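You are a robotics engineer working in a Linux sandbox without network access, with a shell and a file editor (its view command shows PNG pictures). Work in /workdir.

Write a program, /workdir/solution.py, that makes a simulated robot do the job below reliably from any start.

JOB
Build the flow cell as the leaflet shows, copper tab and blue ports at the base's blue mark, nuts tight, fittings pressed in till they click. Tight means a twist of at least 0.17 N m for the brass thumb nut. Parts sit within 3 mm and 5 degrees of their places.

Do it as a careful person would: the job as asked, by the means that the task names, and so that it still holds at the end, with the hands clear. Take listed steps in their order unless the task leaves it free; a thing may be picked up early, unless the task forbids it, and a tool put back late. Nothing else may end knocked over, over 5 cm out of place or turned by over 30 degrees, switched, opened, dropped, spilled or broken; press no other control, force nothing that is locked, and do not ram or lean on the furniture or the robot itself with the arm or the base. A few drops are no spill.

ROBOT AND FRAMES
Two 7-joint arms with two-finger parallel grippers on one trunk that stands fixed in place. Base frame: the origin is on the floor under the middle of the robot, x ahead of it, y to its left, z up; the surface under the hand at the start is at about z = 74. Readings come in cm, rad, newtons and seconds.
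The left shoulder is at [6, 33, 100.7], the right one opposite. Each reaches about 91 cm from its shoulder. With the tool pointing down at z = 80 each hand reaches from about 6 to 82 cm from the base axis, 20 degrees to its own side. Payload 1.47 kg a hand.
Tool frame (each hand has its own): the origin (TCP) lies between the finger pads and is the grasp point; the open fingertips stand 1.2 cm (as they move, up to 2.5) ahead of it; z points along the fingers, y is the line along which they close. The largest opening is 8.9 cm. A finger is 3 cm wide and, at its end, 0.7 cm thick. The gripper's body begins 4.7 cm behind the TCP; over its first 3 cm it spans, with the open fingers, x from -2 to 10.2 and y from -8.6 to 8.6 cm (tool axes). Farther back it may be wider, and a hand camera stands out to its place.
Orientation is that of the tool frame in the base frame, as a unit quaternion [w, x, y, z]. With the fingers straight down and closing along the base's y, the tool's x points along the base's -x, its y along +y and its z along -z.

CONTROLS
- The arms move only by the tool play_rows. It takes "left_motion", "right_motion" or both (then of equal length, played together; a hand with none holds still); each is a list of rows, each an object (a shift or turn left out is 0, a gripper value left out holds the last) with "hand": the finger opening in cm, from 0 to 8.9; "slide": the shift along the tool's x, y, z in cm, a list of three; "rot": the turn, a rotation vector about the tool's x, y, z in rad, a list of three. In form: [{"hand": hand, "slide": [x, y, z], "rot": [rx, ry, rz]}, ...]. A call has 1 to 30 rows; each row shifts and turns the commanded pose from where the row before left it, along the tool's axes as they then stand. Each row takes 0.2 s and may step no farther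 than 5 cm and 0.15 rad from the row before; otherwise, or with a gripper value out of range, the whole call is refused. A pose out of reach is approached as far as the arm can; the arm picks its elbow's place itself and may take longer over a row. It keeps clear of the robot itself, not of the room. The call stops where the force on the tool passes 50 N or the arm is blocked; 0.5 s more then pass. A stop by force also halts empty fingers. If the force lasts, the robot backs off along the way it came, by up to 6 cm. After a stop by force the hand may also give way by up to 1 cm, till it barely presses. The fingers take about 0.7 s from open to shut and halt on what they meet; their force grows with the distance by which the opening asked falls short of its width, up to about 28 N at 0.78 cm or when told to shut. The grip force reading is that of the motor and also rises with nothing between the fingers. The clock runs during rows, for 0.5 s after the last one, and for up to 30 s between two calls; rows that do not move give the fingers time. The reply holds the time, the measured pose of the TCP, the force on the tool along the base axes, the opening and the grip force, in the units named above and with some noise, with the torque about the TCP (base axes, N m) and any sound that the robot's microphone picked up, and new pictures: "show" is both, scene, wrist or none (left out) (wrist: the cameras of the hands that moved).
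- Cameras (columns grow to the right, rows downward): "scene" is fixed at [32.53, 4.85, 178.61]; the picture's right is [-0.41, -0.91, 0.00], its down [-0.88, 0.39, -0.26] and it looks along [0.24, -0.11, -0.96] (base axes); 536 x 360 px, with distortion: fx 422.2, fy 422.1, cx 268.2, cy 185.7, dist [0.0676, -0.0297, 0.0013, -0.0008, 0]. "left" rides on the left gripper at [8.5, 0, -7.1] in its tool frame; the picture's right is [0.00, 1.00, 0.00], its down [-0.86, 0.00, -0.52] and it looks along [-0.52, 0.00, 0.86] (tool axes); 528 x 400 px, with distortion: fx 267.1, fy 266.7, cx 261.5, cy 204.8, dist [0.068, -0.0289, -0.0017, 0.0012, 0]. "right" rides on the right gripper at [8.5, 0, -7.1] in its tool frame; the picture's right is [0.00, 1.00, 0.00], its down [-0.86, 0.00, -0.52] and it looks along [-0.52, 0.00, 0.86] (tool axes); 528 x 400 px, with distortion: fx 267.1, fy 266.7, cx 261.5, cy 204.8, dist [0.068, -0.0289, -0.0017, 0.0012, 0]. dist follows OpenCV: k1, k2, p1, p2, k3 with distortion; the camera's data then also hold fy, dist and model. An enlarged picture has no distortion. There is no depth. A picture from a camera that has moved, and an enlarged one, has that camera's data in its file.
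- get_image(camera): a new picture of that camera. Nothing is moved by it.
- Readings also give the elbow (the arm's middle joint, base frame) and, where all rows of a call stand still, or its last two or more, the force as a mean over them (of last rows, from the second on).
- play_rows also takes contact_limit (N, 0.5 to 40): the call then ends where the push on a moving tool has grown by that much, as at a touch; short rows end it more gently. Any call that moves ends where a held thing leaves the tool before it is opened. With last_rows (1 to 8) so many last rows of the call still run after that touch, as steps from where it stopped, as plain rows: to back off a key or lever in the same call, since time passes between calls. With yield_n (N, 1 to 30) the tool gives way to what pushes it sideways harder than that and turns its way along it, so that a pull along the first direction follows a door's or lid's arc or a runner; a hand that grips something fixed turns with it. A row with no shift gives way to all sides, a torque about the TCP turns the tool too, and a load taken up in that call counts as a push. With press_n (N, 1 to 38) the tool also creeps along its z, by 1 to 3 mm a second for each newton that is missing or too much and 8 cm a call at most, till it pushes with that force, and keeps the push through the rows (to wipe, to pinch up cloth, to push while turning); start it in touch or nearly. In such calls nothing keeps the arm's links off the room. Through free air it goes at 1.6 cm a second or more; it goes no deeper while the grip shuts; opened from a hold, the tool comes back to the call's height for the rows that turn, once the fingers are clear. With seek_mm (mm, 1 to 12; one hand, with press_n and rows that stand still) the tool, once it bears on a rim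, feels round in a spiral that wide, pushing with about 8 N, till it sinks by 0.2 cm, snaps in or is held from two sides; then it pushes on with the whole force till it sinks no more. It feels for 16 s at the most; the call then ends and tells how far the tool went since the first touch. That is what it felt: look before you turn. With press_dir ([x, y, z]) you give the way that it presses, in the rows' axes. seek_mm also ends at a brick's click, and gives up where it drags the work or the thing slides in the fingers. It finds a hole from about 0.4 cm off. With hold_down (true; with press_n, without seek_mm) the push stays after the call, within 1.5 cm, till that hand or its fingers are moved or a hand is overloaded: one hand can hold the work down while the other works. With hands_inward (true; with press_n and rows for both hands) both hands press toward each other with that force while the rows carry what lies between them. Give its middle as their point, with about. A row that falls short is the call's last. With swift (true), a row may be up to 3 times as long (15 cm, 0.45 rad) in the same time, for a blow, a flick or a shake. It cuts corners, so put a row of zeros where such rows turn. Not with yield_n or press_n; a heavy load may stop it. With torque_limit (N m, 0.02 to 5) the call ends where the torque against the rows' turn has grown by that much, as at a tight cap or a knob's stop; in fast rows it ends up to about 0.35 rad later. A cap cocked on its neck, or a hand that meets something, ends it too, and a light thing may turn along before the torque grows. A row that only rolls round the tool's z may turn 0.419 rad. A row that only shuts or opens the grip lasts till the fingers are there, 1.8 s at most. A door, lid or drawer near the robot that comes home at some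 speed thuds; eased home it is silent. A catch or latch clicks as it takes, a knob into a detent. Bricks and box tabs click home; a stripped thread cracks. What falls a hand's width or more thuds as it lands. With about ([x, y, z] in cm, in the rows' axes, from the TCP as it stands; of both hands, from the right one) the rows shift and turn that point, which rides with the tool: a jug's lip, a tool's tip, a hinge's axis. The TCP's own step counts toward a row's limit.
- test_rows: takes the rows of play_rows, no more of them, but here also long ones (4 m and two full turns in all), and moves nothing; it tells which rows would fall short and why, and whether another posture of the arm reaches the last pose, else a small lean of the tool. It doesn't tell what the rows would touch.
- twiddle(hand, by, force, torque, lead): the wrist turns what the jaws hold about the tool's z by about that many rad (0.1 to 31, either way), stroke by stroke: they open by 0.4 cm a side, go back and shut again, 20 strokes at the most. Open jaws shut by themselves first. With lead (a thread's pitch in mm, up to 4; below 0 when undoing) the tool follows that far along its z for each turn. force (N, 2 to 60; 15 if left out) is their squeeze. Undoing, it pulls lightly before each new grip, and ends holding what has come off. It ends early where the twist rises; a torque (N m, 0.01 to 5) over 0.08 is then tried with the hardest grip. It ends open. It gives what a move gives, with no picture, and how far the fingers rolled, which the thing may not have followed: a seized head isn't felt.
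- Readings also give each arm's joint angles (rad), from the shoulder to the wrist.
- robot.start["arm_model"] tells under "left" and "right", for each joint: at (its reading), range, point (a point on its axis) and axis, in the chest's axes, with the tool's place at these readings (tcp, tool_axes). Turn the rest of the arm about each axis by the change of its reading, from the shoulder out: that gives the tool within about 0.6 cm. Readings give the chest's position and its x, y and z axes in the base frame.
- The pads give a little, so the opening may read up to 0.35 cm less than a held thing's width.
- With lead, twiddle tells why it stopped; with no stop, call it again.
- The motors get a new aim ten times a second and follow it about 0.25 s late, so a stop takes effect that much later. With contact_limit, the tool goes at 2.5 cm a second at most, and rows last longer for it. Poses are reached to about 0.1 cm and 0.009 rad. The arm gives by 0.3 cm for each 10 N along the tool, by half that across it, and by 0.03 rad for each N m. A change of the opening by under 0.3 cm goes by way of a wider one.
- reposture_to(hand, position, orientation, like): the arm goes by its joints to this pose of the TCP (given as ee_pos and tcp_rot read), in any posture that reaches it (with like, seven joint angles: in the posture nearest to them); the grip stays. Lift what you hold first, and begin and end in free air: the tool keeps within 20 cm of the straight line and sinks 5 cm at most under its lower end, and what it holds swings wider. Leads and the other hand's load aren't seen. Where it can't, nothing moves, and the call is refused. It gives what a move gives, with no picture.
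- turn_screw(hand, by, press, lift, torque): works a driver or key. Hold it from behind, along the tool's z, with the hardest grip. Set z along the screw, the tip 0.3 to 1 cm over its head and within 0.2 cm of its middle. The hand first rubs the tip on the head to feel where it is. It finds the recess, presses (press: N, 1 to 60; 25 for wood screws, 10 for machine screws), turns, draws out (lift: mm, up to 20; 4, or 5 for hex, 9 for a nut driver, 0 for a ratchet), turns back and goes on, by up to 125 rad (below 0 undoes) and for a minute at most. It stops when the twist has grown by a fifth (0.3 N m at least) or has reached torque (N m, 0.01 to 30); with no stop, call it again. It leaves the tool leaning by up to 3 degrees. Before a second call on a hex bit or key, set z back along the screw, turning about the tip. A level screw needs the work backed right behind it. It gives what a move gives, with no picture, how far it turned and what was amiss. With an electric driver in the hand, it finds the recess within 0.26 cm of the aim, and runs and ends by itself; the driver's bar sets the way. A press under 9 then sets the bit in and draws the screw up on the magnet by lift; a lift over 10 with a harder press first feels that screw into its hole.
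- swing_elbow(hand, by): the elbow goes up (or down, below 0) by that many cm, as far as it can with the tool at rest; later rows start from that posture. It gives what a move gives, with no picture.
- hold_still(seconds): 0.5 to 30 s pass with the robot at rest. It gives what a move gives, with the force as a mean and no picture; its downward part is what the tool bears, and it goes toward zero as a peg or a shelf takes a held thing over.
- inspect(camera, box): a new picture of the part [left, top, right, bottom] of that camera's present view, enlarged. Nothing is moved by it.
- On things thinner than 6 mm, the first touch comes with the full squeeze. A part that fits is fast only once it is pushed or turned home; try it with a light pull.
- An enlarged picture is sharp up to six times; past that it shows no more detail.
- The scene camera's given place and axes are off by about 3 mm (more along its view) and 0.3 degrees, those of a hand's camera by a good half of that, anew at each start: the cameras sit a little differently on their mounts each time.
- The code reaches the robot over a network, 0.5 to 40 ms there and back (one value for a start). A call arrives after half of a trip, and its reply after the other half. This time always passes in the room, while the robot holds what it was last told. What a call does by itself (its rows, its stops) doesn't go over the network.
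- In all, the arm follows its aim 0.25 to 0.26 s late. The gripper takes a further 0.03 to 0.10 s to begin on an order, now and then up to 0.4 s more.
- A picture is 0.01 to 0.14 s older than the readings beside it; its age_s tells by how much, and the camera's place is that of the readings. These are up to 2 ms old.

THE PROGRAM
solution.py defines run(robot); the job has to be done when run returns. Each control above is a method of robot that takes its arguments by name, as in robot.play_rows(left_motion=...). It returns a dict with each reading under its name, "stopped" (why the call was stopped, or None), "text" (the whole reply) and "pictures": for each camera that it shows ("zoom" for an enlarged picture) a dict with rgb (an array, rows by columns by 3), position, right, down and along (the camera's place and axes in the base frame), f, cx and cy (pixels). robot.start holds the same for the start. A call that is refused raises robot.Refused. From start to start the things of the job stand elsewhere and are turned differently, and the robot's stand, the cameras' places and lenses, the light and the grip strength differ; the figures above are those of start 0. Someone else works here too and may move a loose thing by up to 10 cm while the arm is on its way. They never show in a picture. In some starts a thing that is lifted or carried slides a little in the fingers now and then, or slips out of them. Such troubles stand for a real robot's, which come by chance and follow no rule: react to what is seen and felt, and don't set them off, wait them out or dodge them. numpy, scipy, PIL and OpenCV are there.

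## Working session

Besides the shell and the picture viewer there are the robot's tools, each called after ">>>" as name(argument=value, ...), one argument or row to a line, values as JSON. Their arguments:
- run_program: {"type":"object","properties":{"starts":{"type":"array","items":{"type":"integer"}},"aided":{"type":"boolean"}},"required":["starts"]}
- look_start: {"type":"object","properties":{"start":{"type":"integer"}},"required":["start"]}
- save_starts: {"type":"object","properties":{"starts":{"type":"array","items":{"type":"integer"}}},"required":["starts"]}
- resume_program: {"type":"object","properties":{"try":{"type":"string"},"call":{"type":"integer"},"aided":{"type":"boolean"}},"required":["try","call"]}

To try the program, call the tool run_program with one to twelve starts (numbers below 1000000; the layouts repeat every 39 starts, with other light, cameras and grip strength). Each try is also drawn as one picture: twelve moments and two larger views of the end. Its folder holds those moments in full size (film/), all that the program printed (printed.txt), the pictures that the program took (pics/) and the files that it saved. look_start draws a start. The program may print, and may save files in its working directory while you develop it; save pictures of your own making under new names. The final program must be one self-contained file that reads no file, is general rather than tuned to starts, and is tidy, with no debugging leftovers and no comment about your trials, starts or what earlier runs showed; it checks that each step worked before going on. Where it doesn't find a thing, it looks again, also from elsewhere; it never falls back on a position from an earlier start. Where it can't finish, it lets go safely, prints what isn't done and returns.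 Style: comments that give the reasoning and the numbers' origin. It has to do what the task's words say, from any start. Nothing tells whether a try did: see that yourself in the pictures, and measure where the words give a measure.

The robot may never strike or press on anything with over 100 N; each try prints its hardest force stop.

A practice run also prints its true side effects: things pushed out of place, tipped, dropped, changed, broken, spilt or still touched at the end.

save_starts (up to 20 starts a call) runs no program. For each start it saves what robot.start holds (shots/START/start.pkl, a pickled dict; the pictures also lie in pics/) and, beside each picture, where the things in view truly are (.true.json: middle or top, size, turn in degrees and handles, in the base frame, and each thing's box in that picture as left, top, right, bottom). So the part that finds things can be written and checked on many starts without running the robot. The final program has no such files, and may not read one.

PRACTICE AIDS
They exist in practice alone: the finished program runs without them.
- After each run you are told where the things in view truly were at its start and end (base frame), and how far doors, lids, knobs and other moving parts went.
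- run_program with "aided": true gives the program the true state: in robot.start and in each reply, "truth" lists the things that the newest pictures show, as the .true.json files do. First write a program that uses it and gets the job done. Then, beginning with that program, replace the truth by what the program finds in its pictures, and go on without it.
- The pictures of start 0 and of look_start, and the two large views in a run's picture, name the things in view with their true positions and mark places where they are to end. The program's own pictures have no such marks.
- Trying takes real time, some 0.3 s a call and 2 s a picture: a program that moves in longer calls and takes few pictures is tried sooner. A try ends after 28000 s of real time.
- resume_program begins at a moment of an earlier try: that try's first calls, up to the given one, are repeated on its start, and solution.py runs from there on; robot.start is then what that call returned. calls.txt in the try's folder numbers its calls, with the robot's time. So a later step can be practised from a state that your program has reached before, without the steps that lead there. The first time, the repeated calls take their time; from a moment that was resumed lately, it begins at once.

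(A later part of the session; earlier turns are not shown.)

View /tmp/o.png

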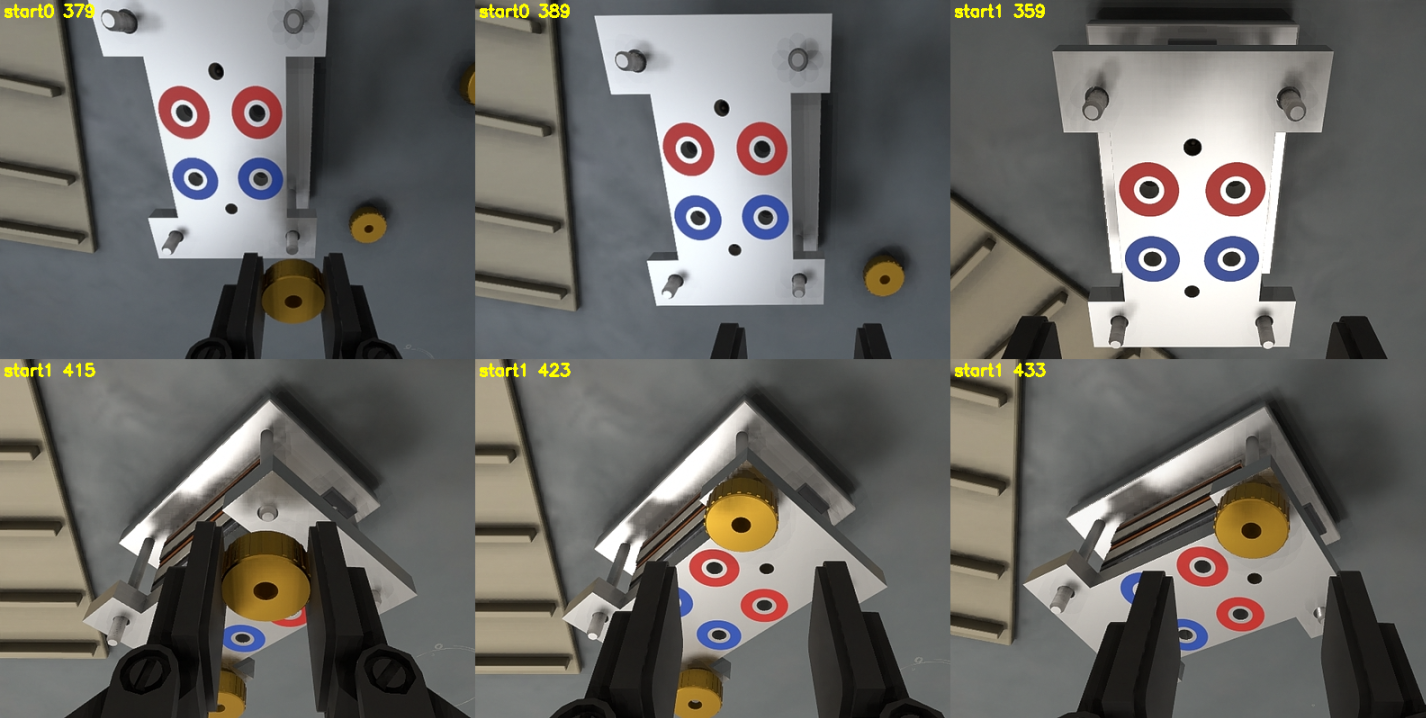

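```bash
cd /workdir; wc -l src/*.py; ls tools dev runs | head -120; nproc; free -g
```

```text
  309 src/p1_shapes.py
  233 src/p2_vision.py
  240 src/p3_finding.py
  255 src/p4_arm.py
  146 src/p5_plan.py
  471 src/p6_job.py
 1654 total
dev:
e1.py
e10.py
e2.py
e3.py
e4.py
e5.py
e6.py
e7.py
e8.py
e9.py
hook.py
lib0.py

runs:
002_start1
003_start0
004_start0
005_start0
006_start0
007_start0
008_start0
008_start1
008_start2
009_start0
010_start0
011_start0
012_start0
013_start0
013_start1
013_start2
013_start3
013_start4
013_start5
013_start6
013_start7
013_start8
013_start9
014_start10
014_start11
014_start12
014_start13
014_start14
014_start15
014_start16
014_start17
014_start18
014_start19
015_start5
016_start0
017_start0
017_start6
017_start9
018_start15
018_start18
018_start5
019_start18
019_start5
020_start0
020_start1
020_start11
020_start12
020_start15
020_start18
020_start6
020_start9
021_start0
021_start1
021_start11
021_start9

tools:
dry.py
ed.py
geo.py
ls.sh
mk.sh
mock.py
mockall.sh
off.py
pic.py
pk.py
sheet.py
2
               total        used        free      shared  buff/cache   available
Mem:               3           0           3           0           0           3
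Swap:              0           0           0
```

```bash
cd /workdir; cat src/p1_shapes.py src/p2_vision.py
```

```text
"""Builds the flow cell that the leaflet shows.

The right hand does the assembly; the left hand only brings parts that the right one cannot
reach.  Parts are found by fitting models of their edges to the hand cameras' pictures: roughly
in a survey from above, exactly from close by before each grasp, and once more in the fingers.
Lengths are in cm, angles in rad, forces in N; poses are 4 x 4 matrices in the base frame.
"""
import functools
import itertools
import re

import cv2
import numpy as np
from scipy import fft, ndimage
from scipy.spatial.transform import Rotation

TABLE = 74.0
DEG = np.pi / 180


class Trouble(Exception):
    """A step did not work out; the text says what was seen or felt."""


# ---------------------------------------------------------------------------------------------
# Poses
# ---------------------------------------------------------------------------------------------

def pose(x=0.0, y=0.0, z=0.0, yaw=0.0):
    c, s = np.cos(yaw), np.sin(yaw)
    return np.array([[c, -s, 0, x], [s, c, 0, y], [0, 0, 1, z], [0, 0, 0, 1.0]])


def step(shift=(0, 0, 0), turn=(0, 0, 0)):
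    """The pose made of a shift and a rotation vector."""
    T = pose(*shift)
    T[:3, :3] = cv2.Rodrigues(np.asarray(turn, float))[0]
    return T


def inverse(T):
    return np.linalg.inv(T)


def place(T, points):
    return np.asarray(points, float) @ T[:3, :3].T + T[:3, 3]


def difference(A, B):
    """Shift and rotation vector that lead from pose A to pose B, in A's axes."""
    D = inverse(A) @ B
    return np.r_[D[:3, 3], Rotation.from_matrix(D[:3, :3]).as_rotvec()]


def heading(T):
    return np.arctan2(T[1, 0], T[0, 0])


def tilt(T):
    return np.arccos(np.clip(T[2, 2], -1, 1))


def apart(A, B):
    """Distance of two poses as seen from above."""
    return np.linalg.norm(A[:2, 3] - B[:2, 3])


def raised(T, dz):
    return pose(z=dz) @ T


def wrap(angle, period=2 * np.pi):
    return (angle + period / 2) % period - period / 2


# ---------------------------------------------------------------------------------------------
# Shapes.  All sizes were measured in enlarged hand-camera pictures.  A shape's origin is the
# middle of its foot; x runs along its length, from the blue end to the red end.
# ---------------------------------------------------------------------------------------------

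UP = np.array([0, 0, 1.0])


def rectangle(length, width, x=0.0):
    a, b = length / 2, width / 2
    return [(x - a, -b), (x + a, -b), (x + a, b), (x - a, b)]


def circle(radius, x=0.0, y=0.0, corners=16):
    angles = np.arange(corners) * 2 * np.pi / corners
    reach = radius / np.cos(np.pi / corners)  # so that the sides' middles lie on the circle
    return np.c_[x + reach * np.cos(angles), y + reach * np.sin(angles)]


class Shape:
    """The edges that a camera can see of a thing, and the blocks that it fills."""

    def __init__(self):
        self.edges = np.zeros((0, 4, 3))  # point, direction and the normals of its two faces
        self.posts = []                   # x, y, bottom z and radius, top z and radius
        self.blocks = []                  # pose of the middle, half sizes, radius of the corners

    def rim(self, corners, z, face=1, spacing=0.3):
        """The edge of a top (face=1) or bottom face; corners go anticlockwise round the solid."""
        corners = np.c_[corners, np.full(len(corners), z)]
        for a, b in zip(corners, np.roll(corners, -1, axis=0)):
            length = np.linalg.norm(b - a)
            along, count = (b - a) / length, max(1, int(length / spacing))
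            rows = [[a + (b - a) * (i + 0.5) / count, along, face * UP, np.cross(along, UP)]
                    for i in range(count)]
            self.edges = np.r_[self.edges, rows]
        return self

    def hole(self, corners, z):
        return self.rim(corners[::-1], z)

    def block(self, middle, size, rounded=0.0):
        self.blocks.append((pose(*middle), np.array(size) / 2, rounded))
        return self

    def slab(self, length, width, bottom, top, x=0.0, spacing=0.3):
        corners = rectangle(length, width, x)
        self.rim(corners, top, 1, spacing).rim(corners, bottom, -1, 2 * spacing)
        return self.block((x, 0, (bottom + top) / 2), (length, width, top - bottom))

    def post(self, x, y, bottom, top, radius, top_radius=None, corners=16):
        top_radius = top_radius or radius
        self.posts.append((x, y, bottom, radius, top, top_radius))
        self.rim(circle(top_radius, x, y, corners), top)
        return self.block((x, y, (bottom + top) / 2), (2 * radius, 2 * radius, top - bottom), radius)

    def blocks_at(self, T):
        return [(T @ B, half, rounded) for B, half, rounded in self.blocks]

    def seen_from(self, eye):
        """Points and directions of the edges that face an eye (given in the shape's frame)."""
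        points, along = self.edges[:, 0], self.edges[:, 1]
        facing = np.einsum('nfk,nk->nf', self.edges[:, 2:], eye - points).max(axis=1) > 0
        points, along = [points[facing]], [along[facing]]
        for x, y, z0, r0, z1, r1 in self.posts:
            bearing = np.arctan2(eye[1] - y, eye[0] - x)
            spread = np.arccos(min(1, r0 / (np.hypot(eye[0] - x, eye[1] - y) + 1e-9)))
            share = np.arange(0.15, z1 - z0, 0.3)[:, None] / (z1 - z0)
            for side in (bearing - spread, bearing + spread):
                out = np.array([np.cos(side), np.sin(side), 0])
                a, b = [x, y, z0] + r0 * out, [x, y, z1] + r1 * out
                points.append(a + share * (b - a))
                along.append(np.tile((b - a) / np.linalg.norm(b - a), (len(share), 1)))
        return np.concatenate(points), np.concatenate(along)


PLATE, WINDOW, FELT_LENGTH = (7.4, 5.0), (4.2, 3.2), 4.0
PINS = [(-3.0, 0.0), (3.0, 0.0)]
RODS = [(-4.6, -3.0), (4.6, 3.0), (4.6, -3.0), (-4.6, 3.0)]  # crosswise, to clamp evenly
PORTS = [('red', 1.45, -1.5), ('red', 1.45, 1.5), ('blue', -1.45, -1.5), ('blue', -1.45, 1.5)]
BASE_TOP, PAD_TOP, PIN_TOP, ROD_TOP = 1.6, 2.0, 6.6, 8.3
BODY = (0.9, 2.4, 0.66)  # a fitting's knurled body: bottom, top, radius; the spigot is below it
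HOLDER_TOP, HOLDER_HOLES = 1.6, (-6.75, -2.25, 2.25, 6.75)
RAIL_TOP = 1.5


def plate_shape(thickness, window=False, tab=0):
    shape = Shape().slab(*PLATE, 0, thickness)
    for x, y in PINS:
        shape.hole(circle(0.31, x, y, 10), thickness)
    if window:
        shape.hole(rectangle(*WINDOW), thickness)
    if tab:
        shape.slab(2.4, 1.6, 0, thickness, x=tab * 4.9)
    return shape


def base_shape():
    shape = Shape().slab(12.0, 8.4, 0, BASE_TOP).slab(*PLATE, BASE_TOP, PAD_TOP)
    for x, y in RODS:
        shape.post(x, y, BASE_TOP, ROD_TOP, 0.3, corners=8)
    for x, y in PINS:
        shape.post(x, y, PAD_TOP, PIN_TOP - 0.4, 0.25, corners=4)
    return shape


def end_plate_shape():
    half = [(-6, -4.2), (-3.5, -4.2), (-3.5, -2.7), (3.5, -2.7), (3.5, -4.2), (6, -4.2)]
    corners = half + [(-x, -y) for x, y in half]
    shape = Shape().rim(corners, 1.4).rim(corners, 0, -1, 0.6).block((0, 0, 0.7), (12, 5.4, 1.4))
    for x in (-4.75, 4.75):
        shape.block((x, 0, 0.7), (2.5, 8.4, 1.4))
    for x, y in RODS:
        shape.hole(circle(0.37, x, y, 10), 1.4)
    for _, x, y in PORTS:
        shape.hole(circle(1.04, x, y), 1.4).hole(circle(0.525, x, y, 10), 1.4)
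    return shape


def nut_shape():
    shape = Shape().post(0, 0, 0, 1.6, 1.23, corners=32).rim(circle(1.23, corners=24), 0, -1)
    return shape.hole(circle(0.33, corners=24), 1.6)


def fitting_shape():
    bottom, top, radius = BODY
    shape = Shape().post(0, 0, bottom, top, radius).rim(circle(radius), bottom, -1)
    shape.post(0, 0, 0, bottom, 0.3, corners=4).rim(circle(0.3, corners=12), 0, -1)
    return shape.post(0, 0, 2.9, 3.6, 0.28, 0.17).block((0, 0, 2.65), (0.4, 0.4, 0.5), 0.2)


def holder_shape():
    shape = Shape().slab(17.0, 4.0, 0, HOLDER_TOP)
    for x in HOLDER_HOLES:
        shape.hole(circle(0.37, x, 0, 8), HOLDER_TOP)
    return shape


def slot_shape():
    """The piece of the ribbed board under one plate: two rails on a thin sheet."""
    shape = Shape().block((0, 0, 0.25), (10.4, 8.4, 0.5))
    for x in (-2.4, 2.4):
        shape.block((x, 0, RAIL_TOP / 2), (0.4, 8.4, RAIL_TOP))
    return shape


def leaflet_shape(lean=34 * DEG, width=42.0, height=33.0):
    """A board that leans back from its foot, which runs along y."""
    sheet = Shape().rim(rectangle(height, width, height / 2), 0, 1, 0.7)
    sheet.block((height / 2, 0, -0.4), (height, width, 0.8))
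    T = step(turn=(0, lean - np.pi / 2, 0))
    sheet.edges, sheet.blocks = sheet.edges @ T[:3, :3].T, sheet.blocks_at(T)
    return sheet


def apparatus_shape():
    """The row of boxes left of the parts board, known by its end box.  Bottles and tanks stand
    on it, and hoses lie before it."""
    shape = Shape().slab(10.3, 6.8, 1.3, 8.9).block((0, 36.6, 4.45), (10.3, 80, 8.9))
    shape.block((0.7, 0, 8.5), (3, 6.8, 17)).block((2, 44.5, 12), (14, 80, 24))
    return shape.block((-12, 36.6, 0.7), (34, 80, 1.4))


class Kind:
    """A sort of thing.  width: between the faces by which it is held; tips: how far over its foot
    the fingertips end then; period: the turn after which it is the same again (0 if round)."""

    def __init__(self, name, shape, height, width=None, tips=None, period=np.pi, middle=None, colour=None):
        self.name, self.shape, self.height, self.width, self.tips = name, shape, height, width, tips
        self.period, self.middle, self.colour = period, middle or height / 2, colour

    def alike(self, T):
        """The poses that are as good as T."""
        turns = np.arange(0, 2 * np.pi - 1e-6, self.period or 15 * DEG)
        return [T @ pose(yaw=turn) for turn in turns]


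# The tips stay just clear of the base under the first plate, of the gasket round the felt, and
# of the end plate under a nut; on a fitting they are high enough to open beside its neighbours.
BASE = Kind('base', base_shape(), BASE_TOP, 6.5, 3.2, 2 * np.pi)  # held by its two pins
COPPER = Kind('copper cathode', plate_shape(0.3, tab=-1), 0.3, 5.0, -0.33, 2 * np.pi)
ANODE = Kind('titanium anode', plate_shape(0.3, tab=1), 0.3, 5.0, -0.33, 2 * np.pi)
GASKET = Kind('gasket', plate_shape(0.3, window=True), 0.3, 5.0, -0.33)
MEMBRANE = Kind('membrane', plate_shape(0.3, window=True), 0.3, 5.0, -0.33)
FRAME = Kind('flow frame', plate_shape(0.8, window=True), 0.8, 5.0, 0.05)
BLANK = Kind('plate', plate_shape(0.3), 0.3)  # what those five have in common
FELT = Kind('felt pad', Shape().slab(FELT_LENGTH, 3.0, 0, 1.0, spacing=0.15), 1.0, 3.0, 0.37, middle=0.7)
END_PLATE = Kind('end plate', end_plate_shape(), 1.4, 5.4, 0.2, 2 * np.pi)
NUT = Kind('thumb nut', nut_shape(), 1.6, 2.45, 0.3, 0, colour='brass')
FITTINGS = {colour: Kind(colour + ' fitting', fitting_shape(), 3.6, 1.27, 1.5, 0, 1.65, colour)
            for colour in ('red', 'blue')}
HOLDER = Kind('fitting holder', holder_shape(), HOLDER_TOP)
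SLOT = Kind('place on the parts board', slot_shape(), RAIL_TOP)
LEAFLET = Kind('leaflet', leaflet_shape(), 0.0)
WALL = Kind('wall', Shape().block((0, -20, 40), (400, 40, 200)), 0.0)
APPARATUS = Kind('apparatus', apparatus_shape(), 8.9)
PLATES = (COPPER, ANODE, GASKET, MEMBRANE, FRAME)

# Steps 2 to 12 of the leaflet, each with the height of its foot over the base's foot.
LAYERS = [(COPPER, 2.0), (GASKET, 2.3), (FELT, 2.3), (FRAME, 2.6), (GASKET, 3.39),
          (MEMBRANE, 3.68), (GASKET, 3.98), (FRAME, 4.27), (GASKET, 5.06), (ANODE, 5.35),
          (END_PLATE, 5.63)]
CELL_TOP = LAYERS[-1][1] + END_PLATE.height


class Thing:
    def __init__(self, kind, T, score=1.0):
        self.kind, self.T, self.score = kind, T, score

    def blocks(self):
        return self.kind.shape.blocks_at(self.T)

    def middle(self):
        return place(self.T, (0, 0, self.kind.middle))


# ---------------------------------------------------------------------------------------------
# The gripper, in its tool frame (measured in pictures from the other hand's camera)
# ---------------------------------------------------------------------------------------------

def finger_tip(opening):
    """How far the fingertips stand ahead of the TCP."""
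    return float(np.interp(opening, [0, 1.2, 2.5, 5, 7, 8.9], [2.45, 2.5, 2.5, 2.28, 1.87, 1.22]))


def finger_shape(opening):
    """Each finger is a pad plate with a rib on its back, and two links that lead to the body."""
    a, tip, shape = opening / 2, finger_tip(opening), Shape()
    for side in (-1, 1):
        shape.block((0, side * (a + 0.35), tip - 1.95), (3.0, 0.7, 3.9))
        shape.block((0, side * (a + 0.98), tip - 2.4), (1.5, 0.56, 3.0))
        shape.block((0, side * (a + 1.0), tip - 5.2), (2.8, 1.8, 2.8))
        shape.block((0, side * (a + 3.1), tip - 7.3), (1.4, 3.2, 4.0))
    return shape


# ---------------------------------------------------------------------------------------------
# Pictures and the fitting of shapes to them
# ---------------------------------------------------------------------------------------------

def sample(image, pixels):
    """Bilinear values of an image at an array of (column, row) pairs; 0 outside."""
    grid = np.asarray(pixels, np.float32).reshape(-1, np.shape(pixels)[-2], 2)
    values = cv2.remap(image, grid, None, cv2.INTER_LINEAR)
    return values.reshape(np.shape(pixels)[:-1] + image.shape[2:])


def edge_field(image):
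    """The squared colour gradient as a vector of doubled angle, so that polarity drops out."""
    gx = cv2.Sobel(image, cv2.CV_32F, 1, 0, scale=1 / 8)
    gy = cv2.Sobel(image, cv2.CV_32F, 0, 1, scale=1 / 8)
    return np.dstack([(gx * gx - gy * gy).mean(axis=2), (2 * gx * gy).mean(axis=2)])


def is_hidden(points, eye, blocks):
    """Which points have a block between them and the eye."""
    hidden = np.zeros(len(points), bool)
    for B, half, rounded in blocks:
        # Shrunk a little, so that a block does not hide its own edges.
        half = half - 0.04 - 0.3 * rounded * np.array([1, 1, 0])
        start = (points - B[:3, 3]) @ B[:3, :3]
        ray = (eye - points) @ B[:3, :3] + 1e-9
        a, b = (-half - start) / ray, (half - start) / ray
        enter, leave = np.minimum(a, b).max(axis=1), np.maximum(a, b).min(axis=1)
        hidden |= (enter < leave) & (leave > 0) & (enter < 1)
    return hidden


class View:
    """An enlarged (and hence undistorted) picture of a hand camera."""

    def __init__(self, picture, mount, hand_blocks):
        self.rgb = cv2.GaussianBlur(picture['rgb'].astype(np.float32), (0, 0), 0.7)
        self.field = edge_field(self.rgb)
        self.f, self.centre = picture['f'], np.array([picture['cx'], picture['cy']])
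        self.size = np.array(self.rgb.shape[1::-1])
        self.given = pose(*picture['position'])
        self.given[:3, :3] = np.array([picture[k] for k in ('right', 'down', 'along')]).T
        self.hand_blocks = hand_blocks
        self.set_mount(mount)

    def set_mount(self, mount):
        """mount: how the camera really sits, relative to the pose that comes with the picture."""
        self.T = self.given @ mount
        self.eye = self.T[:3, 3]

    def local(self, points):
        return (np.asarray(points, float) - self.eye) @ self.T[:3, :3]

    def pixels(self, points):
        X = self.local(points)
        return self.centre + self.f * X[..., :2] / np.maximum(X[..., 2:], 1e-3)

    def on_level(self, pixels, z):
        """Where the rays through some pixels meet the level z."""
        xy = (np.asarray(pixels, float) - self.centre) / self.f
        rays = np.concatenate([xy, np.ones_like(xy[..., :1])], axis=-1) @ self.T[:3, :3].T
        return self.eye + rays * (z - self.eye[2]) / rays[..., 2:]

    def frames(self, points, margin=3):
        pixels = self.pixels(points)
        return ((pixels >= margin) & (pixels < self.size - margin)).all(axis=-1)

    def shows(self, points, blocks=()):
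        points = np.atleast_2d(points)
        return self.frames(points) & ~is_hidden(points, self.eye, self.hand_blocks + list(blocks))

    def colour(self, points, blocks=()):
        """The median colour at those points that are in view, or None."""
        points = points[self.shows(points, blocks)]
        return np.median(sample(self.rgb, self.pixels(points)), axis=0) if len(points) else None


class Probe:
    """The edge strength along the normals of a shape's visible edges, in one picture, and how far
    each edge moves along its normal when the shape or the camera moves."""

    def __init__(self, view, shape, T, blocks, spread):
        points, along = shape.seen_from(place(inverse(T), view.eye))
        keep = view.shows(place(T, points), shape.blocks_at(T) + list(blocks))
        self.count = int(keep.sum())
        if not self.count:
            return
        points, along = points[keep], along[keep] @ T[:3, :3].T
        world = place(T, points)
        pixels = view.pixels(world)
        normal = (view.pixels(world + 0.01 * along) - pixels) @ [[0, 1], [-1, 0]]
        normal /= np.linalg.norm(normal, axis=1, keepdims=True) + 1e-9
        X = view.local(world)
        self.scale = view.f / X[:, 2]  # pixels per cm
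        slope = self.scale[:, None] * np.c_[normal, -(normal * X[:, :2]).sum(axis=1) / X[:, 2]]
        own = slope @ view.T[:3, :3].T @ T[:3, :3]
        self.by_pose = np.c_[own, np.cross(points, own)]
        self.by_mount = -np.c_[slope, np.cross(X, slope)]
        self.blur = np.linalg.norm(self.by_pose * spread, axis=1).mean()
        reach = int(min(2.5 * self.blur + 4, 150))
        self.offsets = np.arange(-reach, reach + 1.0)
        field = sample(view.field, pixels[:, None] + self.offsets[:, None] * normal[:, None])
        doubled = np.c_[normal[:, 0] ** 2 - normal[:, 1] ** 2, 2 * normal.prod(axis=1)]
        strength = np.sqrt(np.maximum((field * doubled[:, None]).sum(axis=2), 0))
        before, here, after = strength[:, :-2], strength[:, 1:-1], strength[:, 2:]
        self.offsets = self.offsets[1:-1]
        # Grain makes gradients of up to about 1 level a pixel; from 5 on an edge counts in full.
        self.peaks = np.where((here > before) & (here >= after), np.clip((here - 1) / 4, 0, 1), 0)
        self.exact = self.offsets + 0.5 * (after - before) / np.maximum(2 * here - before - after, 1e-6)

    def reward(self, moves):
        """How well the edges would be met after each of these changes of the pose."""
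        width = 0.25 * self.blur + 0.7
        kernel = -0.5 * (np.arange(-int(3 * width), int(3 * width) + 1) / width) ** 2
        near = np.exp(ndimage.grey_dilation(np.log(self.peaks + 1e-6), structure=kernel[None]))
        index = np.rint(self.by_pose @ moves.T - self.offsets[0]).astype(int)
        return np.take_along_axis(near, np.clip(index, 0, near.shape[1] - 1), axis=1).sum(axis=0)

    def matches(self):
        """Each edge's distance to the picture's edge that goes with it, and the trust in that."""
        width = np.maximum(0.035 * self.scale, 1.0)[:, None]
        trust = self.peaks * np.exp(-0.5 * (self.exact / width) ** 2)
        best = trust.argmax(axis=1)[:, None]
        return [np.take_along_axis(a, best, axis=1)[:, 0] for a in (self.exact, trust)]


def level_spread(shift, turn):
    """The uncertainty of a pose that is known to be level at a known height."""
    return np.array([shift, shift, 0, 0, 0, turn])


def probes_of(views, shape, T, blocks, spread):
    probes = [Probe(view, shape, T, blocks, spread) for view in views]
    return [probe for probe in probes if probe.count >= 8]


def fit(views, shape, T, spread, blocks=()):
    """The pose near T at which a shape's edges best meet those in the pictures, and the share of
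    its visible edges that is found there.  spread: how far T may be off, as three shifts and
    three turns in its own axes.  blocks: other things that may hide it."""
    spread = np.asarray(spread, float)
    draws = np.r_[np.zeros((1, 6)), np.random.default_rng(0).normal(size=(1500, 6))]
    moved = np.zeros(6)
    for shrink in 0.5 ** np.arange(6):  # a random search that narrows round by round
        probes = probes_of(views, shape, T, blocks, shrink * spread)
        if not probes:
            return T, 0.0
        moves = draws * spread * shrink
        reward = sum(p.reward(moves) for p in probes) / sum(p.count for p in probes)
        best = moves[np.argmax(reward - 0.003 * (((moved + moves) / (spread + 1e-9)) ** 2).sum(axis=1))]
        T, moved = T @ step(best[:3], best[3:]), moved + best
        if max(p.blur for p in probes) < 1.5:
            break
    for _ in range(3):  # least squares for the last fraction of a pixel
        probes = probes_of(views, shape, T, blocks, np.zeros(6))
        if not probes:
            return T, 0.0
        miss, trust = map(np.concatenate, zip(*(p.matches() for p in probes)))
        J = np.concatenate([p.by_pose for p in probes]) * spread
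        # Neighbouring samples share their errors, so about ten of them count as one.
        change = spread * np.linalg.solve(J.T @ (J * trust[:, None]) + 10 * np.eye(6),
                                          J.T @ (miss * trust) - 10 * moved / (spread + 1e-9))
        T, moved = T @ step(change[:3], change[3:]), moved + change
    return T, float(trust.mean())


def evidence(views, shape, T, blocks=()):
    """The share of a shape's visible edges that the pictures show at just this pose."""
    trust = [probe.matches()[1] for probe in probes_of(views, shape, T, blocks, np.zeros(6))]
    return float(np.concatenate(trust).mean()) if trust else 0.0


def fit_mount(views, shape, T, mount):
    """Fits a level thing's pose and the camera's mount together, from views of several sides."""
    # Each view alone tells where the thing seems to be; the mount has to explain the differences.
    seeming = [fit([view], shape, T, [0.25, 0.25, 0.15, 0, 0, 0.02])[0] for view in views]
    prior = np.r_[level_spread(1.0, 0.1), [0.15] * 3, [0.003] * 3]
    moved = np.r_[np.zeros(6), difference(np.eye(4), mount)]
    for turn in range(5):
        rows, misses, trusts = [], [], []
        for view, S in zip(views, seeming):
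            at = S if turn == 0 else T
            for probe in probes_of([view], shape, at, (), np.zeros(6)):
                miss, trust = probe.matches()
                rows.append(np.c_[probe.by_pose, probe.by_mount] * prior)
                misses.append(miss + probe.by_pose @ difference(T, at))
                trusts.append(trust)
        J, miss, trust = map(np.concatenate, (rows, misses, trusts))
        change = prior * np.linalg.solve(J.T @ (J * trust[:, None]) + 10 * np.eye(12),
                                         J.T @ (miss * trust) - 10 * moved / (prior + 1e-9))
        moved += change
        T, mount = T @ step(change[:3], change[3:6]), mount @ step(change[6:9], change[9:])
        for view in views:
            view.set_mount(mount)
    return T, mount, float(trust.mean())


class TopView:
    """The edges of several pictures, laid over each other on one level and seen from above.
    What lies on that level adds up; what lies above or below it is smeared out."""

    def __init__(self, views, z, region, cell):
        self.corner, self.z, self.cell = np.array(region[::2], float), z, cell
        x, y = np.meshgrid(np.arange(*region[:2], cell), np.arange(*region[2:], cell))
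        grid = np.dstack([x, y, np.full_like(x, z)])
        total, count = np.zeros(x.shape, complex), np.zeros(x.shape)
        for view in views:
            valid = view.frames(grid, margin=4)
            field = edge_field(sample(view.rgb, view.pixels(grid))) @ [1, 1j]
            total += valid * field / (np.abs(field) + 4.0 ** 2)  # saturates from 4 levels a cell
            count += valid
        self.shape = x.shape
        self.padded = [fft.next_fast_len(n + 160) for n in x.shape]
        self.spectrum = fft.fft2((total / np.maximum(count, 1)).astype(np.complex64), self.padded)

    def search(self, edges, yaws, least, apart_by):
        """Poses (best first) at which these edges meet the pictures' with a score over least."""
        best, best_yaw = np.full(self.shape, -1.0), np.zeros(self.shape)
        for yaw in yaws:
            R = pose(yaw=yaw)[:2, :2]
            cells = np.rint(edges[:, 0, :2] @ R.T / self.cell).astype(int)
            template = np.zeros(self.padded, np.complex64)
            np.add.at(template, (cells[:, 1], cells[:, 0]), -(edges[:, 1, :2] @ R.T @ [1, 1j]) ** 2)
            score = fft.ifft2(self.spectrum * fft.fft2(template).conj()).real / len(edges)
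            score = score[:self.shape[0], :self.shape[1]]
            best_yaw[score > best] = yaw
            best = np.maximum(best, score)
        peaks = (best > least) & (best == ndimage.maximum_filter(best, int(2 * apart_by / self.cell)))
        found = sorted(zip(best[peaks], *np.nonzero(peaks)), reverse=True)
        return [(pose(*(self.corner + self.cell * np.array([col, row])), self.z, best_yaw[row, col]), score)
                for score, row, col in found]
```

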